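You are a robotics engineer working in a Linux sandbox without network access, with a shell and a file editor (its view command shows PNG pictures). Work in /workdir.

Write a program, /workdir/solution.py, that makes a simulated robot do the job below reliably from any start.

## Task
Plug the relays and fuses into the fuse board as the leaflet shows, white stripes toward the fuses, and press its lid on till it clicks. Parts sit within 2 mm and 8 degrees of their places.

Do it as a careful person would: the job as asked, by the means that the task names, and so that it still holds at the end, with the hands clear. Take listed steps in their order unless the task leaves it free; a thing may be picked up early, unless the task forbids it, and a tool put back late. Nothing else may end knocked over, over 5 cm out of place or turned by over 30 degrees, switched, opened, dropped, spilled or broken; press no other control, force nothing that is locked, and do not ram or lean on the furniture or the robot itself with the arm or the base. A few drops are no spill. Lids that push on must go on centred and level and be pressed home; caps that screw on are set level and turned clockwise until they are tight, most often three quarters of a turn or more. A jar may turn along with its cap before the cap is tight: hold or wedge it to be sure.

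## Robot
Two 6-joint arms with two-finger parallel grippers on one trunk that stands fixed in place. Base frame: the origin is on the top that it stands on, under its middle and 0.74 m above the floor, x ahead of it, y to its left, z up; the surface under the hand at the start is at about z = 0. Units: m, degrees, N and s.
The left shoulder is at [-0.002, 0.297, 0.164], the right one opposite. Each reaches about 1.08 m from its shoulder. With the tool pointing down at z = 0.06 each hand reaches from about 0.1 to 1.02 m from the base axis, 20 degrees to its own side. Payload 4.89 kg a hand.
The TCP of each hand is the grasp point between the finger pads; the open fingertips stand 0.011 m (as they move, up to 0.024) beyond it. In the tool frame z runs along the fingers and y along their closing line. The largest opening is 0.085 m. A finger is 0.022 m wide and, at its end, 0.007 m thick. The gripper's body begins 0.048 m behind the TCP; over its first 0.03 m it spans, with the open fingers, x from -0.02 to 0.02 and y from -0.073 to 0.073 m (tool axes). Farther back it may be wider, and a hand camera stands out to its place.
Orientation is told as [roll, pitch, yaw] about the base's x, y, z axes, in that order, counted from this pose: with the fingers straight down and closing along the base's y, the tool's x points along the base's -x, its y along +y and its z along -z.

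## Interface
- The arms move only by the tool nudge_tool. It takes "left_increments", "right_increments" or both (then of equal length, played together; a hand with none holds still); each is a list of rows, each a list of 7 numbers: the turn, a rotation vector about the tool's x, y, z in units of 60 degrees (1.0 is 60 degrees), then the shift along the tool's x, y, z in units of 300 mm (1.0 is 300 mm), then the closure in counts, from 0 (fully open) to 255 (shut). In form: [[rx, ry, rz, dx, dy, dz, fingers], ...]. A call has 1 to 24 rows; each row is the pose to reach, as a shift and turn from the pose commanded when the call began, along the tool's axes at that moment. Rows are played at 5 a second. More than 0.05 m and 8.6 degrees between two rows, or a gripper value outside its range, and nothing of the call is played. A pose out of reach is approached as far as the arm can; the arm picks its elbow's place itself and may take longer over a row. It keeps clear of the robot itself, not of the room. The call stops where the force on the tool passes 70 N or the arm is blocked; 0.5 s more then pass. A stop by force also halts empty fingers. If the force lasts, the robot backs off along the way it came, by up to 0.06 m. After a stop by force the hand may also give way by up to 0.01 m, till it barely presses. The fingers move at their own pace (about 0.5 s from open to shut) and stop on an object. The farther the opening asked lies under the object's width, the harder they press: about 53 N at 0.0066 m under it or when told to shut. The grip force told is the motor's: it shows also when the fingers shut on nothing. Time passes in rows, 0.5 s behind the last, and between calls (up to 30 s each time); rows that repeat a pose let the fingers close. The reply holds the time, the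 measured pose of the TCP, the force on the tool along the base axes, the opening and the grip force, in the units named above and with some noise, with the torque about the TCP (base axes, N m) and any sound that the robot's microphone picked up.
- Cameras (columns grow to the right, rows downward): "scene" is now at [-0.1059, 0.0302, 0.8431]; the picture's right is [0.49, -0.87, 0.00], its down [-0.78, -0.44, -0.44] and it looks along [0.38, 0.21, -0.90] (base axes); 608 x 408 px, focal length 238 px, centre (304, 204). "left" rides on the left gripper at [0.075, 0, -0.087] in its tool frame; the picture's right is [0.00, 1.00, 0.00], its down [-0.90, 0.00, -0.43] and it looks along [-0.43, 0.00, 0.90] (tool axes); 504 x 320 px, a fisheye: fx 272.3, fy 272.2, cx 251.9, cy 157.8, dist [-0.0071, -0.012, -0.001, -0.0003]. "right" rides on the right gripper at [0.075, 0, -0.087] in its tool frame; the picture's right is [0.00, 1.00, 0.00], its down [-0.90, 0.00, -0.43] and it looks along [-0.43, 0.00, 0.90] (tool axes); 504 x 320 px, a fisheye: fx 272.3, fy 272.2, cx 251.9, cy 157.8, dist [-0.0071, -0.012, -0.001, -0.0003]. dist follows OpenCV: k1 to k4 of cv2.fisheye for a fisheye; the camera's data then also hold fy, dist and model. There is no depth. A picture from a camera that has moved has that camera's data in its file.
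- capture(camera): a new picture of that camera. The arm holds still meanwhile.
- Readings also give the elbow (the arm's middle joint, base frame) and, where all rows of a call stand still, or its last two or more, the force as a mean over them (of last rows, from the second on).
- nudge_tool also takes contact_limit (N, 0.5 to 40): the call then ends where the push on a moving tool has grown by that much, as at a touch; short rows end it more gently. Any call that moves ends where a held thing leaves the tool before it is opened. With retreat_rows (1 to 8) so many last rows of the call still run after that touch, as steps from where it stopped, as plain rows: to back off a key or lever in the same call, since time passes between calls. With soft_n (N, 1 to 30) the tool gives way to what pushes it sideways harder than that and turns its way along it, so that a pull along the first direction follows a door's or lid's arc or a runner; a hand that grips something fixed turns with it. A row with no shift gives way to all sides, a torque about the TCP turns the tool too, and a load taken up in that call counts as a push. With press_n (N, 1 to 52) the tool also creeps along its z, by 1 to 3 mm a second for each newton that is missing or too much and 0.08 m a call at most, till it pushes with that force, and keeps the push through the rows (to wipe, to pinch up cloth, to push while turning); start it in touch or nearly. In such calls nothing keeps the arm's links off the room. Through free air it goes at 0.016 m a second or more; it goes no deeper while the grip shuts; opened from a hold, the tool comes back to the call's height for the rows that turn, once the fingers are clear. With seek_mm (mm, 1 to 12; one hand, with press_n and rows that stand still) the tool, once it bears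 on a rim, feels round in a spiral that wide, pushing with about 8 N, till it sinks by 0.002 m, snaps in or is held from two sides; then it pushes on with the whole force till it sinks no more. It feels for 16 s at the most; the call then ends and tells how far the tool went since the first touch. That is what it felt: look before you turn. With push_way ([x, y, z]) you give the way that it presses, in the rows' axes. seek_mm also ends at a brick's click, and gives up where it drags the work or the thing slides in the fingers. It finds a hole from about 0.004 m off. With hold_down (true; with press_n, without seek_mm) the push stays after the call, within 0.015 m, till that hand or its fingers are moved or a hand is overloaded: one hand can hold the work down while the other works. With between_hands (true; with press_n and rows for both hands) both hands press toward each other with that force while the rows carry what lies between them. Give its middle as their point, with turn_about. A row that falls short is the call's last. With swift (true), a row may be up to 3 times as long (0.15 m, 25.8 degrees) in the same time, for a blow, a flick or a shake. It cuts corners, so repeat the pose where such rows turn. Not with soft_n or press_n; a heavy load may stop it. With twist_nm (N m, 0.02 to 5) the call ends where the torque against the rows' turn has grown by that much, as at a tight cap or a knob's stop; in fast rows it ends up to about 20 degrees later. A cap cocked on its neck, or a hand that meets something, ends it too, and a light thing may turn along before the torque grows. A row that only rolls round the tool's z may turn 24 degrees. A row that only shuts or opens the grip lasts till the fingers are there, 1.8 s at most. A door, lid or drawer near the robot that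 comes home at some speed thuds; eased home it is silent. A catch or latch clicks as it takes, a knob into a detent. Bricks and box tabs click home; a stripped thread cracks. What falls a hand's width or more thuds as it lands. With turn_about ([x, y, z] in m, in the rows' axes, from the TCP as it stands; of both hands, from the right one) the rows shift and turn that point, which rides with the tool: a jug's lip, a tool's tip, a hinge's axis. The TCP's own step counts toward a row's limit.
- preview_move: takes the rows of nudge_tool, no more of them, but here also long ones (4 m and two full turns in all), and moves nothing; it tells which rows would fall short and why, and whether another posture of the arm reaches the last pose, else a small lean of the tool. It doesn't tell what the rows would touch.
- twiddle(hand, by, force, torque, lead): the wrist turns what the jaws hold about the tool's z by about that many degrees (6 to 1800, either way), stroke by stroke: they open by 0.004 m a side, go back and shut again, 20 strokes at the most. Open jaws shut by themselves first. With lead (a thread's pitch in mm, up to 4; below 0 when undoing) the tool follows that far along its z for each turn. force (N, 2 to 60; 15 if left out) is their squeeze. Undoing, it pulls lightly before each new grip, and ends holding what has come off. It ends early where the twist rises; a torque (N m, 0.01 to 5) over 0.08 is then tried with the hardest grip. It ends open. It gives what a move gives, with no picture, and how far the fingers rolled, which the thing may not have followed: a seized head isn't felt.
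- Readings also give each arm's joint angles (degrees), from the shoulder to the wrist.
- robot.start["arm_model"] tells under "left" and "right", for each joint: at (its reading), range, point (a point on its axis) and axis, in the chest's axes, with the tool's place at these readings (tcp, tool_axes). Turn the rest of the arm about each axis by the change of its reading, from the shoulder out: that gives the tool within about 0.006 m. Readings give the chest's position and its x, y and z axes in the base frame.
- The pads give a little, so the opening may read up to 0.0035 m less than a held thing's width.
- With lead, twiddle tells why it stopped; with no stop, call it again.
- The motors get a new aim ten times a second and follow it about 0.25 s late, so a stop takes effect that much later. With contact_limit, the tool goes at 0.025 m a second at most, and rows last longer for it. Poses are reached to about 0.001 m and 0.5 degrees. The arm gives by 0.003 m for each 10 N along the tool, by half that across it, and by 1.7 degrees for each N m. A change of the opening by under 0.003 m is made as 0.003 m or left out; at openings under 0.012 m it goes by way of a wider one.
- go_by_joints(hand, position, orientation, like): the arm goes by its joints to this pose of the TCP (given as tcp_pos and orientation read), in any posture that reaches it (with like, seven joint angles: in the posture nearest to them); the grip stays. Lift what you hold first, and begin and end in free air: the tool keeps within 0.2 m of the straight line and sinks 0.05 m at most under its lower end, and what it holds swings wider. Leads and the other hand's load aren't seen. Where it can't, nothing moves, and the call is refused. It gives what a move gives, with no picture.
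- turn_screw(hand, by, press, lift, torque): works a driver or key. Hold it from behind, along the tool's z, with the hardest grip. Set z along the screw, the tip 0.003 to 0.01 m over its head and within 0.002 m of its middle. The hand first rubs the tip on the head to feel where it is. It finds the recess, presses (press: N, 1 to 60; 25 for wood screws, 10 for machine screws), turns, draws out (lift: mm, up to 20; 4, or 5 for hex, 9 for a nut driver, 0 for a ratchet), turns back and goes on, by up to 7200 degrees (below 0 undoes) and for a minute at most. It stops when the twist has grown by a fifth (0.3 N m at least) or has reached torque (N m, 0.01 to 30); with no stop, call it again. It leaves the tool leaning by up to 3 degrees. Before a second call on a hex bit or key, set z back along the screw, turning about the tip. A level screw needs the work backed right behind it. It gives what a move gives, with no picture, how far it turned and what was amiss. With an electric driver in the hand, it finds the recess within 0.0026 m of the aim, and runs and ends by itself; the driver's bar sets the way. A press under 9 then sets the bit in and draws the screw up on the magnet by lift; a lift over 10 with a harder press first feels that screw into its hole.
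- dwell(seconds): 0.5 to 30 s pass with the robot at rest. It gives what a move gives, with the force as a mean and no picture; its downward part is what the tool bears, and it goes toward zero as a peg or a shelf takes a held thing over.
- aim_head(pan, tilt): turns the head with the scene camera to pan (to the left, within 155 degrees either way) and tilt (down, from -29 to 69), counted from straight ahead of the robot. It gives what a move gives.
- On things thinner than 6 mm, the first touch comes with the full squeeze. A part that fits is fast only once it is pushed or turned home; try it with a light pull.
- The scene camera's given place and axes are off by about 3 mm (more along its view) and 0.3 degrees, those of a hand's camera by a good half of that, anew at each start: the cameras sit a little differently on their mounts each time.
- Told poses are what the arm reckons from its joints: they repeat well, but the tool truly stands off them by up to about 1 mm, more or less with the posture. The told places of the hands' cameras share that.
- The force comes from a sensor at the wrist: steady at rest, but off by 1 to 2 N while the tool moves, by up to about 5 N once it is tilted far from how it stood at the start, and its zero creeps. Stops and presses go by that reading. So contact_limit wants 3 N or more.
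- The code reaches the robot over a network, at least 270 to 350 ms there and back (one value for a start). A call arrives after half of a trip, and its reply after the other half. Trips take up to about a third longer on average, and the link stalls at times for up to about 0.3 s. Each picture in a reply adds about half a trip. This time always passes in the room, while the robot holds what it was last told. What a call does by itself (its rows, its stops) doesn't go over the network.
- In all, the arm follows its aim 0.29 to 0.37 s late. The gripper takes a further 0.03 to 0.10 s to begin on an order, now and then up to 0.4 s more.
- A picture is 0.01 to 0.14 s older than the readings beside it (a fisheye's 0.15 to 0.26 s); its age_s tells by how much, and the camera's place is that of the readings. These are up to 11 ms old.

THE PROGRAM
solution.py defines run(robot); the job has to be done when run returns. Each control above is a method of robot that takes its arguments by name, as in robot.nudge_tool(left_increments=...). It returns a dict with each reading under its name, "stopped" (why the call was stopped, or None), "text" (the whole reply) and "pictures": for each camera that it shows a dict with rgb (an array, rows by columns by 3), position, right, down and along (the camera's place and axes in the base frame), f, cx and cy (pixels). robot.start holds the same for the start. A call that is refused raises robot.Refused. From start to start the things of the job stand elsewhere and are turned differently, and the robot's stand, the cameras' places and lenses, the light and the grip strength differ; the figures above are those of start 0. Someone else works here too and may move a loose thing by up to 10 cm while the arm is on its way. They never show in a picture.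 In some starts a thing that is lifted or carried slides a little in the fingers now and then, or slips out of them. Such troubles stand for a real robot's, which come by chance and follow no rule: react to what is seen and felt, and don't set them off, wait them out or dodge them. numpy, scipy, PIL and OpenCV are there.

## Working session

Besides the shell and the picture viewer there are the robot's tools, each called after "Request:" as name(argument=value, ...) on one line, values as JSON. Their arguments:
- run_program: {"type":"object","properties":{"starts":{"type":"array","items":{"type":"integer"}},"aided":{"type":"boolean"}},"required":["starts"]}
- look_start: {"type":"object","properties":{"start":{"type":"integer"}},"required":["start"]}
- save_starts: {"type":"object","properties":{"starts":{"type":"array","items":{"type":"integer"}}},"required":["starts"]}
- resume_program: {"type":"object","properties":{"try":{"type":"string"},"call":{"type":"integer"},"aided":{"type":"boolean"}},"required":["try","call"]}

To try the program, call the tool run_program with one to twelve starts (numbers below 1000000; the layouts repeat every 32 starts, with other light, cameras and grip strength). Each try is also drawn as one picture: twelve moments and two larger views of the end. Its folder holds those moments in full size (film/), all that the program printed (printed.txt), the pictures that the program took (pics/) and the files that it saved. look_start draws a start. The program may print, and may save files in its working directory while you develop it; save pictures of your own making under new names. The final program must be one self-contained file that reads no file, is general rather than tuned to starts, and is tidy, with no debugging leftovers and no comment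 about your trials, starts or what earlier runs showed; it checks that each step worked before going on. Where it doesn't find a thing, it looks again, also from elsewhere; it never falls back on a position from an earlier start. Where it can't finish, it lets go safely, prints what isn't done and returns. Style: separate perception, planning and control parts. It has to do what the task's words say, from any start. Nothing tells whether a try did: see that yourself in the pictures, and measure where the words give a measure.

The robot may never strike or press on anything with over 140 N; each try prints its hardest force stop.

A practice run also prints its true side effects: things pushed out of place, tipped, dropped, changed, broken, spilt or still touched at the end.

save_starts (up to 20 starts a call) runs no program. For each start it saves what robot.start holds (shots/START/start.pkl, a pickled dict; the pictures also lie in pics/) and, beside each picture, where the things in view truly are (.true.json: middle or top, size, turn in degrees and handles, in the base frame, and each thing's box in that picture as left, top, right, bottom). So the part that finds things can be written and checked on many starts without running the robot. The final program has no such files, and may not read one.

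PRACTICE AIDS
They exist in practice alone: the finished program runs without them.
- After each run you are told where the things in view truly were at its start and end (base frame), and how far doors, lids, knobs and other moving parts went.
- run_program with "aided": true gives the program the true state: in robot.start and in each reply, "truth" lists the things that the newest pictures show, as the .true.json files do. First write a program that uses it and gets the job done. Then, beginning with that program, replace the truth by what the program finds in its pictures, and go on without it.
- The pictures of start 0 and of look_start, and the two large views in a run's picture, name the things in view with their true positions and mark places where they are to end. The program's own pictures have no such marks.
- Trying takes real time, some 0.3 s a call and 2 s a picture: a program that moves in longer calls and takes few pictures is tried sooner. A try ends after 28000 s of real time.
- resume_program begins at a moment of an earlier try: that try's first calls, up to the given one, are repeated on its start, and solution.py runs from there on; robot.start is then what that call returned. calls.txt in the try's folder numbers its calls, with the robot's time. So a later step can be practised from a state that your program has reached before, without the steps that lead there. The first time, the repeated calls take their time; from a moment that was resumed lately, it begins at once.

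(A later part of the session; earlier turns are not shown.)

```bash
cd /workdir; cat src/30_fit.py src/35_scene.py
```

```text
# ----------------------------------------------------------------------------
# Perception: pictures, and fitting the edges of a model to them
# ----------------------------------------------------------------------------

WORK_AREA = Box(np.eye(4), np.array([-0.06, -0.42, 0]), np.array([0.56, 0.42, 0]))


class View:
    """One picture, with its camera's lens and pose."""

    def __init__(self, picture, pose=None, screens=()):
        self.rgb = picture["rgb"].astype(np.float32)
        axes = Rotation.from_matrix(np.column_stack([picture["right"], picture["down"], picture["along"]]))
        self.pose = pose_of(picture["position"], axes.as_matrix()) if pose is None else pose
        self.focal = np.array([picture["f"], picture.get("fy", picture["f"])])
        self.centre = np.array([picture["cx"], picture["cy"]])
        self.bend = np.r_[picture["dist"][::-1], 1.0] if picture.get("model") == "fisheye" else None
        self.screens = list(screens)
        self.tones = self.balanced()

    def balanced(self):
        """The picture's colours as shares of the bench's, which is the palest large thing in the work area."""
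        image = cv2.GaussianBlur(self.rgb, (0, 0), 0.7) + 2
        pixels = grid_of((4, 4), np.subtract(image.shape[1::-1], 5), 4)
        points = self.on_level(pixels, 0.0)
        bench = self.in_sight(points) & (WORK_AREA.distance(points) < MM)
        colours = self.sample(pixels[bench if bench.sum() > 200 else slice(None)][None], image)[0]
        darkest = colours.min(1)
        return image / np.median(colours[darkest >= np.median(darkest)], 0)

    def lens(self, points):
        """Pixels of points that are given in the camera's axes."""
        if self.bend is None:
            return self.centre + self.focal * points[..., :2] / np.maximum(points[..., 2:], 1e-6)
        radius = np.maximum(np.linalg.norm(points[..., :2], axis=-1, keepdims=True), 1e-9)
        angle = np.arctan2(radius, points[..., 2:])
        return self.centre + self.focal * points[..., :2] * angle * np.polyval(self.bend, angle ** 2) / radius

    def pixels(self, points):
        return self.lens(carry(inverse(self.pose), points))

    def rays(self, pixels):
        flat = (np.asarray(pixels, float) - self.centre) / self.focal
        depth = np.ones_like(flat[..., :1])
        if self.bend is not None:
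            bent = np.maximum(np.linalg.norm(flat, axis=-1, keepdims=True), 1e-9)
            angle = bent
            for _ in range(6):
                angle = bent / np.polyval(self.bend, angle ** 2)
            flat, depth = flat * np.sin(angle) / bent, np.cos(angle)
        return unit(np.concatenate([flat, depth], -1)) @ self.pose[:3, :3].T

    def on_level(self, pixels, height):
        """Where the rays of these pixels meet the level plane at this height."""
        rays, eye = self.rays(pixels), self.pose[:3, 3]
        return eye + rays * (height - eye[2]) / np.minimum(rays[..., 2:], -1e-3)

    def inside(self, pixels, margin=2):
        size = np.array(self.rgb.shape[1::-1])
        return np.all((pixels >= margin) & (pixels <= size - 1 - margin), axis=-1)

    def sample(self, pixels, image=None):
        image = self.rgb if image is None else image
        maps = pixels.reshape(len(pixels), -1, 2).astype(np.float32)
        values = cv2.remap(image, maps, None, cv2.INTER_CUBIC, borderMode=cv2.BORDER_REPLICATE)
        return values.reshape(pixels.shape[:-1] + image.shape[2:])

    def in_sight(self, points):
        """Which points lie in the picture and behind none of its screens."""
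        free = self.inside(self.pixels(points))
        for box in self.screens:
            free &= ~box.hides(self.pose[:3, 3], points)
        return free

    def window(self, size):
        """A square of as many pixels as this length covers on the bench below the camera."""
        return np.ones((2 * round(size * self.focal[0] / self.pose[2, 3] / 2) + 1,) * 2)

    def behind(self, boxes):
        """The same view, in which these boxes also hide what lies behind them."""
        view = copy.copy(self)
        view.screens = self.screens + list(boxes)
        return view

    def narrowed(self, box):
        """The same view, with only those screens that hide something in this box."""
        view, points = copy.copy(self), box.points(0.006)
        view.screens = [screen for screen in self.screens if screen.hides(self.pose[:3, 3], points).any()]
        return view


@dataclass
class Edges:
    """Points along a model's edges. Brightness, where known, rises along `brighter`."""
    point: np.ndarray
    along: np.ndarray
    brighter: np.ndarray

    def __add__(self, other):
        return Edges(*(np.vstack(pair) for pair in zip(vars(self).values(), vars(other).values())))

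    def where(self, keep):
        return Edges(self.point[keep], self.along[keep], self.brighter[keep])

    def at(self, pose):
        return Edges(carry(pose, self.point), self.along @ pose[:3, :3].T, self.brighter @ pose[:3, :3].T)


NO_EDGES = Edges(*np.zeros((3, 0, 3)))


def line_edges(a, b, pitch, spare, brighter=(0, 0, 0)):
    """Edge points from a to b, leaving out `spare` at both ends."""
    a, b = np.asarray(a, float), np.asarray(b, float)
    length = np.linalg.norm(b - a)
    count = max(1, round((length - 2 * spare) / pitch))
    steps = spare + (length - 2 * spare) * (np.arange(count) + 0.5) / count
    along = np.tile((b - a) / length, (count, 1))
    return Edges(a + steps[:, None] * along, along, np.tile(np.asarray(brighter, float), (count, 1)))


def patch_edges(x, y, length, width, shade, z=0.0, pitch=1.5 * MM):
    """The outline of a level rectangle that is brighter (shade 1) or darker (-1) than its surround."""
    edges, middle = NO_EDGES, np.array([x, y, z])
    half_x, half_y = np.array([length / 2, 0, 0]), np.array([0, width / 2, 0])
    for out, side in ((half_x, half_y), (-half_x, half_y), (half_y, half_x), (-half_y, half_x)):
        edges += line_edges(middle + out - side, middle + out + side, pitch, 0.7 * MM, -shade * unit(out))
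    return edges


@dataclass
class Matches:
    """Model points, and the lines in the picture on which they were found."""
    point: np.ndarray
    pixel: np.ndarray
    normal: np.ndarray
    weight: np.ndarray


def normals_of(view, edges):
    """The way across each edge in the picture, and whether it gets brighter (1) or darker (-1) that way."""
    pixel = view.pixels(edges.point)
    normal = unit(view.pixels(edges.point + MM * edges.along) - pixel)[:, ::-1] * [1, -1]
    return normal, np.sign(np.round(((view.pixels(edges.point + MM * edges.brighter) - pixel) * normal).sum(1), 6))


def match_edges(view, edges, pose, reach):
    """Seeks each edge point across its edge, up to `reach` pixels from where the pose puts it."""
    edges = edges.where(view.in_sight(carry(pose, edges.point)))
    if not len(edges.point):
        return Matches(edges.point, np.zeros((0, 2)), np.zeros((0, 2)), np.zeros(0))
    pixel = view.pixels(carry(pose, edges.point))
    normal, sign = normals_of(view, edges.at(pose))
    tangent = normal[:, ::-1] * [1, -1]
    offsets = np.arange(-reach - 2.5, reach + 2.6, 0.5)
    across = pixel[:, None] + offsets[:, None] * normal[:, None]
    profile = sum(view.sample(across + k * tangent[:, None]) for k in (-1, 0, 1)) / 3
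    slope = ndimage.gaussian_filter1d(profile, 1.2, axis=1, order=1)[:, 4:-4] * 2
    offsets = offsets[4:-4]
    strength = np.where(sign[:, None] == 0, np.sqrt((slope ** 2).mean(2)), sign[:, None] * slope[..., 1:].mean(2))
    peak = (strength[:, 1:-1] >= strength[:, :-2]) & (strength[:, 1:-1] > strength[:, 2:])
    score = peak * np.sqrt(np.maximum(strength[:, 1:-1], 0)) * np.exp(-0.7 * (offsets[1:-1] / reach) ** 2)
    rows, best = np.arange(len(pixel)), score.argmax(1) + 1
    before, top, after = (strength[rows, best + k] for k in (-1, 0, 1))
    found = offsets[best] + 0.25 * np.clip((before - after) / np.minimum(before - 2 * top + after, -1e-6), -1, 1)
    weight = (score.max(1) > 0) * top ** 2 / (top ** 2 + 4.0 ** 2)
    return Matches(edges.point, pixel + found[:, None] * normal, normal, weight)


@dataclass
class Fit:
    step: np.ndarray
    support: float
    pose: np.ndarray = None


def fit_step(views, model, seen_as, spread, reaches):
    """Finds the step, of about this spread, that best lays a model's edges on those in the views.

    model(eye) gives the edges that show from that point of the model's frame, and seen_as(step)
    the model's pose in each view's camera. Support is the share of the edges that was found.
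    """
    spread, step = np.asarray(spread, float), np.zeros(len(spread))

    def misses(step):
        return np.concatenate([((view.lens(carry(pose, m.point)) - m.pixel) * m.normal).sum(1)
                               for view, pose, m in zip(views, seen_as(step), matches)])

    for reach in reaches:
        matches = [match_edges(view, model(inverse(pose)[:3, 3]), view.pose @ pose, reach)
                   for view, pose in zip(views, seen_as(step))]
        weight = np.concatenate([m.weight for m in matches])
        for tolerance in (reach, reach / 2, reach / 4, reach / 4):
            miss = misses(step)
            slopes = np.column_stack([(misses(step + 0.01 * row) - miss) / 0.01 for row in np.diag(spread)])
            weighted = slopes.T * weight / (1 + (miss / tolerance) ** 2) ** 2
            stiffness = weighted @ slopes + np.eye(len(step))
            step = step - spread * np.linalg.solve(stiffness, weighted @ miss + step / spread)
    found = (np.abs(misses(step)) < 0.8) & (weight > 0.2)
    return Fit(step, found.sum() / max(len(found), 1))


def fit_pose(views, model, pose, spread, reaches=(5, 3, 2, 1.5)):
    """Refines the pose of a thing that stood still while the views were taken."""
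    fit = fit_step(views, model, lambda step: [inverse(view.pose) @ pose @ stepped(step) for view in views],
                   spread, reaches)
    fit.pose = pose @ stepped(fit.step)
    return fit


def level_spread(shift, turn, up=UP):
    """The spread of a step that keeps a thing level and at its height. `up` is given in the thing's axes."""
    upward = nearest_axis(up) != 0
    return np.r_[np.where(upward, 0.01 * MM, shift), np.where(upward, turn, 0.01)]


# ----------------------------------------------------------------------------
# Perception: colours, and where the large things stand in a view of the whole bench
# ----------------------------------------------------------------------------

def evened(view):
    """The view's tones with the slow changes of the light across the bench taken out."""
    light = cv2.morphologyEx(cv2.medianBlur(view.tones.mean(2), 5), cv2.MORPH_CLOSE, view.window(0.18))
    return view.tones / cv2.GaussianBlur(np.maximum(light, 0.6) / 1.03, (0, 0), 15)[..., None]


def likeness(tones, name):
    """How well each tone has this colour, from 0 to 1."""
    hsv = cv2.cvtColor(np.maximum(tones, 1e-3).astype(np.float32), cv2.COLOR_RGB2HSV)
    hsv[..., 0] = (hsv[..., 0] + 60) % 360 - 60
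    low, high = np.array(COLOURS[name], np.float32).T
    return np.clip(0.5 + np.minimum(hsv - low, high - hsv) / np.float32([6, 0.1, 0.12]), 0, 1).prod(-1)


def top_points(shape, pitch):
    """Points on a shape's top, a little inside its outline."""
    return grid_of(shape.low + [pitch / 4, pitch / 4, shape.height], shape.high - [pitch / 4, pitch / 4, 0], pitch)


def loop_points(corners, pitch):
    return np.vstack([line_edges(a, b, pitch, 0).point for a, b in zip(corners, np.roll(corners, -1, 0))])


def ring_points(shape, gap):
    """Points around a shape, at half its height."""
    corners = corners_of(shape.low[:2] - gap, shape.high[:2] + gap)[[0, 1, 3, 2]]
    return loop_points(np.c_[corners, np.full(4, shape.height / 2)], 0.02)


class Sighting(NamedTuple):
    pose: np.ndarray = None
    score: float = 0.0


def sweep(view, probes, turn, taken=()):
    """The pose on the bench at which all the probes read high, if there is one.

    A probe is an image and the points of the thing at which it is read. Yaws up to `turn` are
    tried, and places near the poses in `taken` are left out.
    """
    def best_of(places, yaws):
        readings = [[view.sample(view.pixels(places[:, None] + carry(turned(z=yaw), points)), image).mean(1)
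                     for image, points in probes] for yaw in yaws]
        scores = np.maximum(readings, 0).prod(1) ** (1 / len(probes))
        row, column = np.unravel_index(scores.argmax(), scores.shape)
        return places[column], yaws[row], scores.max()

    rows, columns = np.indices(view.rgb.shape[:2])
    shown = view.in_sight(view.on_level(np.dstack([columns, rows]), 0.0))
    probes = [(image * shown, points) for image, points in probes]
    places = WORK_AREA.points(0.015)
    for pose in taken:
        if pose is not None:
            places = places[np.linalg.norm(places[:, :2] - pose[:2, 3], axis=1) > 0.09]
    place, yaw, _ = best_of(places, np.arange(-turn, turn + 1, 9.0))
    near = np.array([0.016, 0.016, 0])
    place, yaw, score = best_of(grid_of(place - near, place + near, 0.002), yaw + np.arange(-12, 12.1, 1.5))
    trace("sweep", score)
    return Sighting(level_pose(*place, yaw), score) if score > 0.6 else Sighting()


def find_box(view, inside, shape, turn, taken, marks=(), flange=0.0, support=0.6):
    """Sights a box on the bench whose pixels are those of the image `inside`.

    Marks are further probes, and `support` is the share of its outline that has to show.
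    """
    inside = cv2.GaussianBlur(inside, (0, 0), 2)
    around = ring_points(shape, np.array([0.008 + shape.height / 6, 0.008 + flange]))
    pose, score = sweep(view, [(inside, top_points(shape, 0.024)), (1 - inside, around), *marks], turn, taken)
    if pose is None:
        return Sighting()
    fit = fit_pose([view], outline_model(shape, 0.006), pose, level_spread(0.003, 3), (3, 2, 1.5))
    trace("box", fit.support)
    return Sighting(fit.pose, score) if fit.support >= support else Sighting()


def find_blocks(view, tones, taken):
    """The poses of the two blocks. They look alike, so each is sought first once and the better pair is kept."""
    wood = cv2.morphologyEx(np.clip((tones[..., 0] - tones[..., 2]) / 0.25, 0, 1), cv2.MORPH_CLOSE, view.window(0.035))
    pairs = []
    for first, second in itertools.permutations(BLOCKS):
        one = find_box(view, wood, first.shape, 90, taken)
        pairs.append({first: one, second: find_box(view, wood, second.shape, 90, [*taken, one.pose])})
    best = max(pairs, key=lambda pair: sum(sighting.score for sighting in pair.values()))
    return {block: sighting.pose for block, sighting in best.items()}


def find_leaflet(view, tones):
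    """The leaflet's pose, or None. Its paper is a little warmer than the bench."""
    warmth = tones[..., 0] - tones[..., 2]
    paper = np.clip((warmth - 0.015) / 0.05, 0, 1) * (warmth < 0.25)
    middle = LEAFLET_FACE.mean(0)
    margin, around = (loop_points(middle + scale * (LEAFLET_FACE - middle), 0.04) for scale in (0.95, 1.05))
    return sweep(view, [(paper, margin), (1 - paper, around)], 45).pose


def find_wall(view, tones):
    """The pose of the bench's end on the right, where a wall may stand."""
    points = grid_of((0.28, -0.7, 0), (0.5, -0.4, 0), 0.005)
    seen = view.sample(view.pixels(points)[None], tones)[0]
    pale = seen.min(1) > 0.7 * seen.max(1)
    return shifted(y=-0.4 - 0.3 * pale.mean())


def find_board(view, tones, taken):
    """The board's pose, or None. It is dark, with white labels all over its top."""
    unlabelled = cv2.morphologyEx(tones.max(2), cv2.MORPH_OPEN, view.window(0.021))
    labels = np.clip(cv2.dilate(tones.min(2) - unlabelled, view.window(0.035)) / 0.2, 0, 1)
    return find_box(view, np.clip((0.66 - unlabelled) / 0.12, 0, 1), BOARD, 45, taken,
                    marks=[(labels, top_points(BOARD, 0.03))], flange=BOARD_FLANGE, support=0).pose


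def find_lid(view, tones, taken):
    dark = likeness(tones, "handle")
    handle = (dark + cv2.dilate(dark, view.window(0.014))) / 2, top_points(HANDLE, 0.01) + 0.9 * LID.height * UP
    return find_box(view, likeness(tones, "lid"), LID, 90, taken, marks=[handle]).pose


def find_things(view, bases, board, wide):
    """The poses of the large things that show; of the leaflet and the wall only in a wide view.

    Nothing stands on the arms' bases. The board is bolted down, so its pose is given once it is known.
    """
    tones = evened(view)
    board = find_board(view, tones, bases) if board is None else board
    taken = [*bases, board]
    things = {BOARD: board, LID: find_lid(view, tones, taken), **find_blocks(view, tones, taken)}
    if wide:
        things |= {LEAFLET: find_leaflet(view, tones), WALL: find_wall(view, tones)}
    return {thing: pose for thing, pose in things.items() if pose is not None}
```

```bash
cd /workdir; cat src/40_models.py src/45_strays.py
```

```text
# ----------------------------------------------------------------------------
# Perception: edge models of the things, and measuring them with a hand camera
# ----------------------------------------------------------------------------

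NO_SHIFT = np.zeros((1, 3))


def box_edges(shape, eye, pitch, dark=False):
    """The edges of a rounded box that show from the eye. A dark box is darker than what is behind it."""
    middle, core = (shape.low + shape.high) / 2, (shape.high - shape.low) / 2 - shape.rounding
    edges = NO_EDGES
    for axis in range(3):
        along = np.eye(3)[axis] * core
        for signs in itertools.product((-1, 1), repeat=2):
            out = np.insert(signs, axis, 0)
            beyond = np.delete(out * (eye - middle) - core, axis)
            facing = beyond > shape.rounding
            if facing.any():
                normal = out * np.insert(unit(np.ones(2) if facing.all() else np.abs(beyond[::-1])), axis, 0)
                line = middle + out * core + shape.rounding * normal
                edges += line_edges(line - along, line + along, pitch, 0.7 * MM, normal * (dark and not facing.all()))
    return edges


def outline_model(shape, pitch=0.004):
    def model(eye):
        edges = box_edges(shape, eye, pitch, dark=True)
        return edges.where(edges.brighter.any(1))
    return model


def part_model(shape):
    stripe = patch_edges(*STRIPE, 1, shape.height) if shape.keyed else NO_EDGES
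    return lambda eye: box_edges(shape, eye, 1.5 * MM) + stripe.where(np.full(len(stripe.point), eye[2] > 0.04))


def handle_model(eye):
    return outline_model(HANDLE, 1.5 * MM)(eye - LID.height * UP).at(shifted(z=LID.height))


def lid_model(eye):
    return handle_model(eye) + outline_model(LID, 0.005)(eye)


def model_of(part):
    return lid_model if part.shape == LID else part_model(part.shape)


def board_marks():
    """The slots and white bars on the board's top."""
    slots_and_bar = ((8, 0, 2.3, 7.8, -1), (0, 8.4, 7.8, 2.3, -1), (0, -8.4, 7.8, 2.3, -1), (-8.3, 0, 7.8, 2.3, -1),
                     (-15.85, 0, 2.3, 23.5, 1))
    marks = [(socket.x + x * MM, socket.y + y * MM, length * MM, width * MM, shade)
             for socket in RELAY_SOCKETS for x, y, length, width, shade in slots_and_bar]
    marks += [(socket.x, socket.y, socket.shape.length - 3.2 * MM, 2.3 * MM, -1) for socket in FUSE_SOCKETS]
    return sum((patch_edges(*mark) for mark in marks), NO_EDGES)


def mean_in_sight(view, points, values):
    """For each row of points, the mean of the values at those that show; NaN where too few do."""
    seen = view.in_sight(points)
    return np.where(seen.sum(-1) >= 6, (values * seen).sum(-1) / np.maximum(seen.sum(-1), 1), np.nan)


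def mean_of_views(scores):
    """The mean of the views' scores, over the views that have one."""
    return np.nansum(scores, 0) / np.maximum(np.isfinite(scores).sum(0), 1)


def sharpness(view, model, pose, shifts=NO_SHIFT):
    """For each shift of the model from this pose, how much of its edges lies on edges in the picture."""
    edges = model(carry(inverse(pose), view.pose[:3, 3])).at(pose)
    normal, sign = normals_of(view, edges)
    points = shifts[:, None] + edges.point
    pixels = view.pixels(points)
    rise = view.sample(pixels + normal, view.tones) - view.sample(pixels - normal, view.tones)
    strength = np.where(sign == 0, np.sqrt((rise ** 2).mean(-1)), np.maximum(sign * rise.mean(-1), 0))
    return mean_in_sight(view, points, strength / (strength + 0.06))


def fit_outline(views, model, pose):
    """Fits a large level thing whose place is known to a centimetre or two."""
    rough = fit_pose(views, model, pose, level_spread(0.01, 3), (20, 12))
    return fit_pose(views, model, rough.pose, level_spread(0.01, 3), (6, 3, 2))


def handle_contrast(views, poses):
    """For each of these poses of the lid's handle, how much darker it shows there than the lid around it."""
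    probes = HANDLE.box(np.eye(4)).grown(-2 * MM).points(0.02), ring_points(HANDLE, 0.009) * [1, 1, 0]
    inside, around = (probe @ poses[:, :3, :3].swapaxes(1, 2) + poses[:, None, :3, 3] for probe in probes)
    contrast = np.zeros(len(poses))
    for view in views:
        light = np.log(view.tones.max(2) + 0.05)
        dark, pale = (np.percentile(view.sample(view.pixels(points), light), share, axis=1)
                      for points, share in ((inside, 70), (around, 30)))
        contrast += (pale - dark) * view.in_sight(inside.mean(1))
    return contrast


def fit_fallen_lid(views, guesses):
    """Fits a lid that lies tilted on something, near one of these poses on the bench.

    Its handle is sought first, and the outline is then fitted from several rolls about the handle.
    """
    random, best = np.random.default_rng(0), shifted(z=LID.height + 0.025) @ np.array(guesses)
    for spread in ([0.03, 0.03, 0.018, 10, 10, 12], [0.005, 0.01, 0.003, 5, 5, 4]):
        steps = np.array([stepped(step) for step in random.normal(0, spread, (30000 // len(best), 6))])
        poses = (best[:, None] @ steps).reshape(-1, 4, 4)
        best = poses[handle_contrast(views, poses).argsort()[-100:]]
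    starts = [handle @ turned(y=roll) @ shifted(z=-LID.height)
              for handle, roll in zip(best[::-2], itertools.cycle((0, 15, -15, 30, -30)))]
    fits = [fit_pose(views, lid_model, pose, [0.01] * 3 + [6] * 3, (16, 12, 8, 5, 3, 2)) for pose in starts]
    trace("fallen", np.sort([fit.support for fit in fits])[::-3])
    return max(fits, key=lambda fit: fit.support)


def calibrate(views, board):
    """Fits the board and the hand camera's true mounting at once, from views at several turns of the hand.

    Gives the pose of the board's top, the camera's correction, and the share of the marks found.
    """
    def fit_from(top):
        def seen_as(step):
            return [inverse(view.pose @ stepped(step[6:])) @ top @ stepped(step[:6]) for view in views]

        board_spread, camera_spread = [5 * MM, 5 * MM, 0.01 * MM, 0.2, 0.2, 2], [2 * MM] * 3 + [0.3] * 3
        fit = fit_step(views, lambda eye: marks, seen_as, board_spread + camera_spread, (9, 6, 4, 3, 2, 1.5))
        trace("calibrate", fit.step * np.tile([1e3, 1e3, 1e3, 1, 1, 1], 2), fit.support)
        return top @ stepped(fit.step[:6]), stepped(fit.step[6:]), fit.support

    marks, rough = board_marks(), fit_outline(views, outline_model(BOARD), board).pose
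    guesses = [board] + [rough @ shifted(x * MM, y * MM) for x, y in ((0, 0), (4, 0), (-4, 0), (0, 4), (0, -4))]
    return max((fit_from(guess @ shifted(z=BOARD.height)) for guess in guesses), key=lambda fit: fit[2])


def presence(view, part, shifts=NO_SHIFT):
    """For each shift of the part, how well its colour fills its outline in the picture and ends there."""
    outline = outline_model(part.shape, 3 * MM)(carry(inverse(part.pose), view.pose[:3, 3]))
    inside = part.box().grown(-1.2 * MM).points(part.shape.height / 4)
    around = carry(part.pose, outline.point + 2.5 * MM * outline.brighter)
    filled, spilled = (mean_in_sight(view, points, likeness(view.sample(view.pixels(points), view.tones), part.colour))
                       for points in (shifts[:, None] + inside, shifts[:, None] + around))
    return filled - 0.7 * spilled


def filling(views, part, shifts=NO_SHIFT):
    return mean_of_views([presence(view, part, shifts) for view in views])


def agreement(views, part, shifts=NO_SHIFT):
    """For each shift of the part, how well the views that show it agree with it, from 0 to about 1."""
    edges = mean_of_views([sharpness(view, model_of(part), part.pose, shifts) for view in views])
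    return edges if part.shape == LID else (edges + filling(views, part, shifts)) / 2


def facing_by_stripe(views, pose):
    """A standing relay's pose, turned by as many quarters as puts its white stripe where it shows."""
    x, y, length, width = STRIPE
    middle, core = np.array([x, y, RELAY.height]), np.array([length / 5, width / 2.5, 0])
    stripe = grid_of(middle - core, middle + core, MM)

    def whiteness(pose):
        points = carry(pose, stripe)
        return sum(np.percentile(view.sample(view.pixels(points)[None]).min(-1), 15) for view in views)

    return max((pose @ turned(z=quarter) for quarter in (0, 90, 180, 270)), key=whiteness)


def read_pockets(views, block, pose):
    """For each pocket of the block at this pose, the part that stands in it, or None."""
    parts = [[Part(socket.shape, socket.colour, pose @ shifted(*pocket, block.shape.height))
              for socket in block.sockets] for pocket in block.pockets]
    scores = np.array([[np.nanmax([0] + [presence(view, part)[0] for view in views]) for part in row] for row in parts])
    found = [parts[row][column] if scores[row, column] > 0.3 else None
             for row, column in zip(*linear_sum_assignment(-scores))]
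    trace("scores", scores[linear_sum_assignment(-scores)])
    for part in found:
        if part is not None and part.shape.keyed:
            showing = [view for view in views if view.in_sight(part.pose[None, :3, 3])[0]]
            part.pose = facing_by_stripe(showing, part.pose)
    return found


def measure(views, part, reach, rise=0.0):
    """The exact pose of a part that stands level, up to `reach` beside its pose and `rise` above it; or None."""
    shifts = grid_of((-reach, -reach, 0), (reach, reach, rise), MM)
    pose = shifted(*shifts[agreement(views, part, shifts).argmax()]) @ part.pose
    fit = fit_pose(views, model_of(part), pose, level_spread(MM, 2, pose[2, :3]), (3, 2, 1.5))
    score = agreement(views, replace(part, pose=fit.pose))[0]
    trace("measure", part.colour, step_between(part.pose, fit.pose) * [1e3, 1e3, 1e3, 1, 1, 1], fit.support, score)
    return fit.pose if fit.support + score > (1.0 if part.shape.keyed else 0.85) else None


def slide_of(view, part):
    """How far a held part has slid down from where it should be."""
    slides = np.arange(-3, 15, 0.5) * MM
    scores = agreement([view], part, -slides[:, None] * UP)
    slide = slides[scores.argmax()]
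    trace("slide", slide * 1e3, scores.max())
    return slide if abs(slide) > 1.6 * MM else 0.0

# ----------------------------------------------------------------------------
# Perception: a relay or fuse that has fallen
# ----------------------------------------------------------------------------

LEVELS = np.array([0.0, RELAY_BLOCK.shape.height, BOARD.height, LID.height])
RESTS = [turned(x=x) for x in (0, 25, 65, 90, 115, 155)] + [turned(y=y) for y in (25, 90, 155)]


def spot_patches(views, shape, colour, area, count):
    """Points over the area at which the views agree on a patch of this colour and size; the likeliest first."""
    rows = np.array([area + z * MM * UP for z in (4, 14, 23, 32, 44, 56)])
    total, shown = np.zeros((2, *rows.shape[:2]))
    for view in views:
        size = shape.height * view.focal[0] / view.pose[2, 3]
        like = cv2.morphologyEx(likeness(view.tones, colour), cv2.MORPH_CLOSE, view.window(0.008))
        patch = cv2.GaussianBlur(like, (0, 0), size / 4) - cv2.GaussianBlur(like, (0, 0), size)
        seen = view.in_sight(rows)
        total += seen * view.sample(view.pixels(rows), patch)
        shown += seen
    points, scores = rows.reshape(-1, 3), (total / (shown + 1.5)).ravel()
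    for _ in range(count):
        point = points[scores.argmax()]
        if scores.max() > 0.06:
            yield point
        scores[np.linalg.norm(points[:, :2] - point[:2], axis=1) < 0.025] = 0


def views_onto(views, colour, point):
    """The views in which this colour shows at this point."""
    near = Box(shifted(*point), np.zeros(3), np.zeros(3))
    probe = near.grown(4 * MM).points(4 * MM)[None]
    return [view.narrowed(near.grown(0.03)) for view in views
            if mean_in_sight(view, probe, likeness(view.sample(view.pixels(probe), view.tones), colour))[0] > 0.15]


def refit(views, part, spread, reaches=(3, 2, 1.5)):
    """Sights a part near its pose."""
    fit = fit_pose(views, part_model(part.shape), part.pose, spread, reaches)
    return Sighting(fit.pose, fit.support + agreement(views, replace(part, pose=fit.pose))[0])


def fit_body(views, shape, colour, point):
    """Sights a part's bare body that lies somehow near this point."""
    views = views_onto(views, colour, point)

    def best_guess(point, rests, turn, shifts, judge):
        guesses = [Part(replace(shape, keyed=False), colour, level_pose(*point, yaw) @ rest @ shifted(*-shape.middle))
                   for rest in rests for yaw in range(0, 180, turn)]
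        scores = np.array([judge(views, guess, shifts) for guess in guesses])
        best = guesses[scores.max(1).argmax()]
        return replace(best, pose=shifted(*shifts[scores.max(0).argmax()]) @ best.pose)

    if len(views) < 2:
        return Sighting()
    far, near = (grid_of([-reach * MM] * 3, [reach * MM] * 3, pitch * MM) for reach, pitch in ((15, 5), (3, 3)))
    point = best_guess(point, [turned(), SIDES[0]], 30, far, filling).middle
    return max((refit(views, best_guess(point, [rest], 15, near, agreement), [3 * MM] * 3 + [10] * 3, (8, 5, 3, 2, 1.5))
                for rest in RESTS), key=lambda sighting: sighting.score)


def mark_edges(shape):
    """The outlines of a part's blades and of its stripe."""
    edges = patch_edges(*STRIPE, 1, shape.height) if shape.keyed else NO_EDGES
    for x, y, length, width in BLADES[shape]:
        rim = [(x + side * length / 2, y + side * width / 2, -down * shape.pins)
               for side, down in ((-1, 0), (-1, 1), (1, 1), (1, 0))]
        edges = sum((line_edges(a, b, MM, 0.7 * MM) for a, b in zip(rim, rim[1:])), edges)
    return edges


def facing_by_marks(views, shape, pose):
    """Of the poses in which a part's body looks as in this one, that in which its blades and stripe show.

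    A fuse can't stand on its blades.
    """
    marks, views = mark_edges(shape), [view.behind([shape.box(pose).grown(-1.2 * MM)]) for view in views]
    poses = [pose @ pose_of(shape.middle - axes @ shape.middle, axes)
             for axes in Rotation.create_group("O" if shape.keyed else "D2").as_matrix()]
    return max((pose for pose in poses if shape.keyed or pose[2, 2] < 0.9),
               key=lambda pose: mean_of_views([sharpness(view, lambda eye: marks, pose) for view in views])[0])


def laid_level(part):
    """The part turned onto its lowest face, and set on the top of the bench or a thing if that is near."""
    up, middle = part.pose[2, :3], shifted(*part.shape.middle)
    turn = Rotation.align_vectors(up, nearest_axis(up))[0]
    part = replace(part, pose=part.pose @ middle @ pose_of(axes=turn.as_matrix()) @ inverse(middle))
    drop = min(part.foot - LEVELS, key=abs)
    return replace(part, pose=shifted(z=-drop) @ part.pose) if abs(drop) < 2.5 * MM else part


def fit_stray(views, shape, colour, point):
    """The part that lies somehow around this point, or None. It lies level unless the views speak against that."""
    pose, score = fit_body(views, shape, colour, point)
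    trace("stray", score)
    if score < 1.15:
        return None
    views = views_onto(views, colour, carry(pose, shape.middle))
    part = Part(shape, colour, facing_by_marks(views, shape, pose))
    free = refit(views, part, [MM] * 3 + [3] * 3)
    part = laid_level(replace(part, pose=free.pose))
    level = refit(views, part, level_spread(MM, 2, part.pose[2, :3]))
    trace("free, level", free.score, level.score)
    return Part(shape, colour, level.pose if level.score > free.score - 0.2 else free.pose)
```

```bash
cd /workdir; cat src/50_plan.py src/60_arm.py
```

```text
# ----------------------------------------------------------------------------
# Planning: the arm's kinematics, clearances, routes and grips
# ----------------------------------------------------------------------------

READY = np.array([50.0, 0, 100, 100, 90, 50])
CRUISE = 0.085
SIDES = (turned(x=90), turned(x=-90), turned(y=90), turned(y=-90))
MAST_FOOT = Box(np.eye(4), np.array([-0.05, -0.03, 0]), np.array([0.08, 0.03, 0.115]))


class Chain:
    """One arm's six joints, as the robot describes them."""

    def __init__(self, start, side):
        model = {key: np.array(value, float) for key, value in start["arm_model"][side].items()}
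        chest = pose_of(start["chest position"], np.transpose(start["chest axes"]))
        self.used = model["axis"].any(1)
        self.zero, self.range = model["at"][self.used], model["range"][self.used]
        self.points = carry(chest, model["point"][self.used])
        self.axes = unit(model["axis"][self.used] @ chest[:3, :3].T)
        self.home = chest @ pose_of(model["tcp"], Rotation.from_matrix(model["tool_axes"].T).as_matrix())

    def links(self, angles):
        """The tool's pose, and a point on each joint's axis and its direction."""
        motion, points, axes = np.eye(4), [], []
        for point, axis, angle in zip(self.points, self.axes, angles - self.zero):
            points.append(carry(motion, point))
            axes.append(motion[:3, :3] @ axis)
            motion = motion @ shifted(*point) @ turned(*axis * angle) @ shifted(*-point)
        return motion @ self.home, np.array(points), np.array(axes)

    def solve(self, pose, angles=READY):
        """The angles that give this pose with the elbow up and the wrist unflipped, or None."""
        for _ in range(40):
            tool, points, axes = self.links(angles)
            miss = np.r_[pose[:3, 3] - tool[:3, 3], cv2.Rodrigues(pose[:3, :3] @ tool[:3, :3].T)[0].ravel()]
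            if np.abs(miss).max() < 1e-4:
                angles = np.r_[angles[:5], (angles[5] + 180) % 360 - 180]
                within = np.all((angles > self.range[:, 0] + 4) & (angles < self.range[:, 1] - 4))
                return angles if within and 15 < angles[4] < 165 else None
            slopes = np.vstack([np.cross(axes, tool[:3, 3] - points).T, axes.T])
            change = np.degrees(np.linalg.solve(slopes.T @ slopes + 1e-5 * np.eye(6), slopes.T @ miss))
            angles = angles + change * min(1, 20 / np.abs(change).max())
        return None

    def path(self, start, end, fineness=1):
        """Angles on the way from start to end, near enough to each other for a row each."""
        count = 1
        while True:
            steps = np.linspace(start, end, count + 1)
            poses = [self.links(angles)[0] for angles in steps]
            if all(rows_between(a, b, fineness) == 1 for a, b in zip(poses, poses[1:])):
                return list(steps[1:])
            count += 1 + count // 4

    def spheres(self, angles):
        """Middles and radii of spheres that hold the arm's links, the hand's body and its camera."""
        tool, (_, shoulder, elbow, wrist, bend, flange), _ = self.links(angles)
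        across = unit(bend - wrist)
        limbs = [(shoulder, elbow + 0.13 * across, 0.06), (elbow + 0.13 * across, elbow, 0.06), (elbow, wrist, 0.045),
                 (wrist - 0.015 * across, bend, 0.043), (bend, flange, 0.043),
                 (flange, carry(tool, (0, 0, -0.115)), 0.042),
                 (carry(tool, (0.03, 0, -0.12)), carry(tool, (0.075, 0, -0.1)), 0.027)]
        return (np.vstack([np.linspace(a, b, 8) for a, b, _ in limbs]), np.repeat([r for _, _, r in limbs], 8))


def rows_between(a, b, fineness=1):
    distance, angle = gap_between(a, b)
    return max(1, math.ceil(fineness * max(distance / 0.045, angle / 8)))


def straight(start, end, count):
    """Poses on the straight line from start to end."""
    step = step_between(start, end)
    return [start @ stepped(step * share) for share in np.arange(1, count + 1) / count]


def hand_points(opening, load=None):
    """Points that fill the fingers and the part they hold, in the tool's axes."""
    points = [box.points(0.006 if index < 4 else 0.016) for index, box in enumerate(finger_boxes(opening))]
    if load is not None:
        points.append(load.bounds().points(0.015))
    return np.vstack(points)


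def clearances(chain, angles, hand, obstacles):
    """How far the arm at these angles, with these points of its hand, keeps off the bench and each box."""
    points, radii = chain.spheres(angles)
    points = np.vstack([points, carry(chain.links(angles)[0], hand)])
    radii = np.r_[radii, np.zeros(len(hand))]
    return np.array([(points[:, 2] - radii).min()] + [(box.distance(points) - radii).min() for box in obstacles])


def is_clear(chain, angles, hand, obstacles, least=0.0):
    return angles is not None and (clearances(chain, angles, hand, obstacles) > least).all()


def lifted(pose, hand):
    """The pose, raised till the hand and its load are above all that lies on the bench."""
    return shifted(z=max(0, CRUISE - carry(pose, hand)[:, 2].min())) @ pose


def detours(start, end, rise):
    """Poses above the middle of the bench by way of which to go from start to end, the shortest way first."""
    height = max(start[2, 3], end[2, 3]) + rise
    places = grid_of((0.1, -0.18, height), (0.28, 0.24, height), 0.06)
    lengths = np.linalg.norm(places - start[:3, 3], axis=1) + np.linalg.norm(places - end[:3, 3], axis=1)
    turns = [straight(start, end, 2)[0], end, start]
    return [pose_of(place, turn[:3, :3]) for place in places[lengths.argsort()[:16]] for turn in turns]


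def routes(chain, start, goal, hand, obstacles):
    """Clear paths of poses from start to goal: up, across and down; the direct one, then ever higher detours."""
    above = lifted(start, hand), lifted(goal, hand)
    ends = [chain.solve(pose) for pose in (start, *above, goal)]
    if any(angles is None for angles in ends):
        return
    least = np.minimum(clearances(chain, ends[0], hand, obstacles) - 2 * MM, 0)

    def along(stops, fineness=1):
        return [angles for a, b in zip(stops, stops[1:]) if np.abs(a - b).max() > 0.05
                for angles in chain.path(a, b, fineness)]

    def passes(stops):
        return all(is_clear(chain, angles, hand, obstacles, least) for angles in stops) and all(
            is_clear(chain, angles, hand, obstacles, least) for angles in along(stops, 2))

    if not (passes(ends[:2]) and passes(ends[2:])):
        return
    for rise in (None, 0.0, 0.07, 0.16):
        ways = [[]] if rise is None else ([chain.solve(pose)] for pose in detours(*above, rise))
        way = next((way for way in ways if passes([ends[1], *way, ends[2]])), None)
        if way is not None:
            yield [chain.links(angles)[0] for angles in along(ends[:2] + way + ends[2:])][:-1] + [goal]


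def above(part):
    """The part's pose, shifted along its most upright axis till fingers that held it would be clear of it."""
    up = nearest_axis(part.pose[2, :3])
    return part.pose @ shifted(*up * (part.grip.span(up) + 0.006))


def hold_on(shape, lean, side):
    """The tool's pose on a part: across its x, leaning about it, with the camera on the one side."""
    floor = {RELAY: 8 * MM, LARGE_FUSE: 5 * MM, SMALL_FUSE: 2.5 * MM, HANDLE: 3 * MM}[shape]
    aside = np.clip(lean / 30, -1, 1) * max(0, 8 * MM - shape.width / 2)
    tool = (shifted(z=(floor + shape.height) / 2) @ turned(x=lean) @ shifted(y=aside)
            @ turned(z=90 * side) @ pose_of(axes=FINGERS_DOWN))
    lowest = carry(tool, [(x, 0, fingertip(shape.length)) for x in (-0.011, 0.011)])[:, 2].min()
    return tool @ shifted(z=(floor - lowest) / tool[2, 2])


def holds_on(part, base):
    """Ways to hold a standing part, the best first: upright, with the camera toward the arm's base."""
    seat = shifted(z=LID.height) if part.shape == LID else np.eye(4)
    near = -1 if carry(inverse(part.pose), base)[1] > 0 else 1
    ways = sorted(itertools.product((0, 8, -8, 16, -16, 24, -24, 32, -32), (near, -near)),
                  key=lambda way: abs(way[0]) + 28 * (way[1] != near))
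    return [seat @ hold_on(part.grip, lean, side) for lean, side in ways]


def holds_between(part, attitude):
    """Ways to hold a fallen part, both as it lies and in this attitude; those with the least lean first.

    The fingers keep off what it lies on. In the new attitude they may come down just before the part does.
    """
    shape, ups = part.shape, np.array([part.pose[2, :3], attitude[2, :3]])
    floors = (corners_of(shape.low, shape.high) @ ups.T).min(0) + [0.5 * MM, -1.5 * MM]
    holds = []
    for quarter, lean in itertools.product((0, 90, 180, 270), range(-180, 180, 15)):
        tool = shifted(*shape.middle) @ turned(z=quarter) @ turned(x=lean) @ turned(z=90) @ pose_of(axes=FINGERS_DOWN)
        width = shape.span(tool[:3, 1])
        pads = Box(tool @ shifted(z=0.005), np.array([-0.011, -width / 2, -0.038]), np.array([0.011, width / 2, 0]))
        for up, floor in zip(ups, floors):
            pads = pads.at(shifted(*up * max(0, floor - (pads.points(1.0) @ up).min())))
        held = (pads.distance(grid_of(shape.low, shape.high, MM)) <= 0).mean()
        if (ups @ tool[:3, 2]).max() < -0.45 and np.abs(ups @ tool[:3, 1]).max() < 0.5 and held > 0.18:
            holds.append(pads.pose @ shifted(z=-fingertip(width)))
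    return sorted(holds, key=lambda hold: (ups @ hold[:3, 2]).max())


def resting(shape, attitude):
    """The pose in which a part rests on the origin in this attitude."""
    pose = attitude @ shifted(*-shape.middle)
    return shifted(z=-Part(shape, "", pose).foot) @ pose


def view_pose(point, yaw, distance, lean=0.0):
    """The tool's pose from which its camera sees this point well, from about this far under the TCP."""
    return shifted(*point) @ turned(z=yaw) @ pose_of(axes=FINGERS_DOWN) @ turned(y=lean) @ shifted(-0.015, 0, -distance)


def views_of(point, yaws, distance):
    """Poses from which to look at a point, the best first."""
    return [view_pose(point, yaw, distance + extra, lean)
            for extra in (0, 0.04) for lean in (0, 15, -15, 28, -28) for yaw in yaws]


class World:
    """What is known to stand where."""

    def __init__(self):
        self.poses = {}
        self.loose = []
        self.seated = []

    def pose_of(self, thing):
        if thing not in self.poses:
            raise Trouble("it is nowhere to be seen")
        return self.poses[thing]

    def seat(self, part):
        """Notes that the part is home."""
        if part.shape == LID:
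            self.poses[LID] = part.pose
        else:
            self.seated.append(part)

    def free_places(self):
        """Level poses at which there is room to set a part down; the roomiest first."""
        boxes = self.obstacles() + [BOARD.box(self.pose_of(BOARD)).grown(0.03)]
        spots = [*grid_of((0.06, -0.28, 0), (0.34, 0.28, 0), 0.07),
                 *(carry(self.poses[block], block.shape.height * UP) for block in BLOCKS if block in self.poses)]
        patch = grid_of((-0.03, -0.03, 0.003), (0.03, 0.03, 0.003), 0.01)
        spots = [spot for spot in spots if all(box.distance(spot + patch).min() > 0 for box in boxes)]
        spots += list(carry(self.pose_of(LID), [(0, y, LID.height) for y in (-0.07, 0.07)]))
        spots.sort(key=lambda spot: -min(box.distance(spot + 0.06 * UP) for box in boxes))
        return [level_pose(*spot, yaw) for spot in spots for yaw in range(0, 360, 45)]

    def screens(self, but=None):
        """Boxes round the relays and fuses."""
        return [part.box().grown(MM) for part in self.loose + self.seated if part is not but]

    def obstacles(self, but=None):
        """Boxes round all that the arm has to keep off, but for one part. The lid is handled above the low things."""
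        def placed(boxes):
            return [box.at(self.poses[thing]) for thing in boxes if thing in self.poses for box in boxes[thing]]

        here, slope = np.eye(4), LEAFLET_FACE[3] - LEAFLET_FACE[0]
        face = shifted(LEAFLET_FACE[0, 0]) @ turned(y=np.degrees(np.arctan2(slope[0], slope[2])))
        tall = placed({WALL: [Box(here, (-2, -1, -1), (2, 0.005, 2))],
                       LEAFLET: [Box(face, (0, -0.21, 0), (0.1, 0.21, np.linalg.norm(slope))).grown(0.015)]})
        low = placed({BOARD: [BOARD.box(here)], **{block: [block.shape.box(here)] for block in BLOCKS},
                      LID: [LID.box(here).grown((0.004, 0.004, 0)), HANDLE.box(shifted(z=LID.height)).grown(0.006)]})
        if but is not None and but.shape == LID:
            return [MAST_FOOT, *tall]
        return [MAST_FOOT, *tall, *low, *self.screens(but)]

    def solids(self):
        """Boxes that hide what lies behind them."""
        return [box.grown(-MM) for box in self.obstacles()]

# ----------------------------------------------------------------------------
# Control: one arm
# ----------------------------------------------------------------------------

WIDE_OPEN = 0.085
GIVE = 0.37 * MM  # of the arm, for each newton along the tool
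FOLDED = np.array([50.0, 0, 25, 25, 90, 50])
PARKED = np.array([90.0, 0, 25, 25, 90, 90])


class Arm:
    """Moves one arm, and keeps what is known of it: its readings, its aim, its load and its camera."""

    def __init__(self, robot, side):
        self.robot, self.side = robot, side
        self.chain = Chain(robot.start, side)
        self.base = self.chain.points[0]
        self.inward = 90 if side == "right" else -90
        self.read(robot.start)
        self.aim, self.closure = self.pose, 0.0
        self.load, self.origin, self.clicked = None, None, False
        self.mount = inverse(self.pose) @ View(robot.start["pictures"][side]).pose
        self.board = None

    def read(self, reply):
        turn = Rotation.from_euler("xyz", reply[self.side + "_orientation"], degrees=True)
        self.pose = pose_of(reply[self.side + "_tcp_pos"], turn.as_matrix() @ FINGERS_DOWN)
        self.angles = np.array(reply[self.side + "_joint angles"])[self.chain.used]
        self.force = np.array(reply.get(self.side + "_mean force", reply[self.side + "_wrist_force"]))
        self.opening = reply[self.side + "_gripper_width"]

    @property
    def height(self):
        return self.pose[2, 3]

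    def rows(self, poses):
        """The rows for these poses. Turns are counted on past a half turn."""
        steps = [np.zeros(6)]
        for pose in poses:
            step = step_between(self.aim, pose)
            other = np.r_[step[:3], step[3:] - 360 * unit(step[3:])]
            steps.append(min(step, other, key=lambda step: np.linalg.norm(step - steps[-1])))
        return {self.side + "_increments": [[*map(float, np.r_[step[3:] / 60, step[:3] / 0.3]), self.closure]
                                            for step in steps[1:]]}

    def play(self, poses, **options):
        """Plays one call's rows and gives the reply."""
        reply = self.robot.nudge_tool(**self.rows(poses), **options)
        self.read(reply)
        self.clicked |= any(line.startswith("heard") and ("snap" in line or "click" in line)
                            for line in reply["text"].splitlines())
        self.aim = self.pose if reply["stopped"] or "press_n" in options else poses[-1]
        return reply

    def follow(self, poses, **options):
        """Goes along the poses through free air and comes to rest."""
        poses = poses + poses[-1:] * 2
        for first in range(0, len(poses), 24):
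            stopped = self.play(poses[first:first + 24], **options)["stopped"]
            distance, angle = gap_between(self.aim, self.pose)
            if stopped or distance > 0.006 or angle > 2:
                self.aim = self.pose
                raise Trouble(f"the {self.side} arm did not get there: {stopped or 'it fell short'}")
        self.aim = self.aim @ stepped(0.3 * step_between(self.aim, self.pose))

    def slide(self, goal, pace=0.045, **options):
        """Goes straight to the goal, by at most `pace` a row."""
        count = max(rows_between(self.aim, goal), math.ceil(gap_between(self.aim, goal)[0] / pace))
        self.follow(straight(self.aim, goal, count), **options)

    def rise(self, height, pace=0.045):
        self.slide(shifted(z=height) @ self.aim, pace)

    def settle(self, goal, **options):
        """Goes to the goal and takes out what is left of the miss across."""
        self.slide(goal, **options)
        for _ in range(2):
            miss = goal[:3, 3] - self.pose[:3, 3]
            trace("settle", miss * 1e3)
            if np.abs(miss[:2]).max() < 0.65 * MM:
                break
            self.play([shifted(*0.7 * miss[:2]) @ self.aim] * 2)

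    def swing(self, *stops):
        """Goes through these joint angles."""
        start = self.chain.solve(self.aim, self.angles)
        stops = [self.angles if start is None else start, *stops]
        self.follow([self.chain.links(angles)[0] for a, b in zip(stops, stops[1:]) for angles in self.chain.path(a, b)])

    def reaches(self, poses):
        """Whether the robot expects to get along these poses without meeting itself."""
        some = poses[::-1][::math.ceil(len(poses) / 24)][::-1]
        try:
            return "every row is in reach" in self.robot.preview_move(**self.rows(some))["text"]
        except self.robot.Refused:
            return False

    def set_opening(self, opening):
        closure = float(np.clip(255 * (1 - opening / WIDE_OPEN), 0, 255))
        if closure != self.closure:
            self.closure = closure
            self.play([self.aim] * 3)

    def holds(self):
        return self.closure == 255 and self.opening > 0.003

    def look(self):
        """A picture from the hand's camera, in which the fingers screen what is behind them."""
        picture = self.robot.capture(camera=self.side)["pictures"][self.side]
        return View(picture, self.pose @ self.mount,
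                    [box.grown(MM).at(self.pose) for box in finger_boxes(self.opening)])

    def stow(self):
        """Folds the arm away over the things on the bench. One that points outward is first turned straight ahead."""
        self.rise(max(0, 0.42 - self.aim[2, 3]))
        turn = max(self.angles[0], 0)
        self.swing(np.r_[turn, self.angles[1:5], turn], np.r_[turn, FOLDED[1:5], turn], PARKED)

    def push(self, height, force=0.0):
        """Bears down so as to press with this force if the tool comes to a stop at this height."""
        below = shifted(z=height - force * GIVE - self.aim[2, 3]) @ self.aim
        self.play(straight(self.aim, below, math.ceil(gap_between(self.aim, below)[0] / 0.002 + 1e-6)) + [below] * 2)
        trace("push", round(force), round((self.height - height) * 1e3, 1), self.force, self.clicked)

    def alight(self, goal):
        """Comes down to the goal, at which the fingers or the load may just touch what is under them."""
        self.settle(shifted(z=0.003) @ goal, pace=0.008)
        self.push(goal[2, 3], 2)
        self.ease()

    def lower(self):
        """Goes down till the load bears on something."""
        if self.force[2] < 4:
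            self.play(straight(self.aim, shifted(z=-min(self.height, 0.4)) @ self.aim, 12), contact_limit=4)
        self.ease()

    def seek(self, force):
        """Feels round for the hole on whose rim the load bears, and pushes it in."""
        self.ease()
        self.play([self.aim] * 2, press_n=force, seek_mm=4, push_way=list(map(float, -UP @ self.aim[:3, :3])))
        trace("seek", self.pose[:3, 3] * 1e3, self.force, self.clicked)

    def ease(self):
        """Takes the push off."""
        self.play([shifted(z=self.height - self.aim[2, 3]) @ self.aim] * 3)

    def stands_pull(self):
        """Whether the load stays put under a light pull."""
        height = self.height
        self.push(height, -5)
        fast = self.height - height < 0.8 * MM
        self.ease()
        return fast
```

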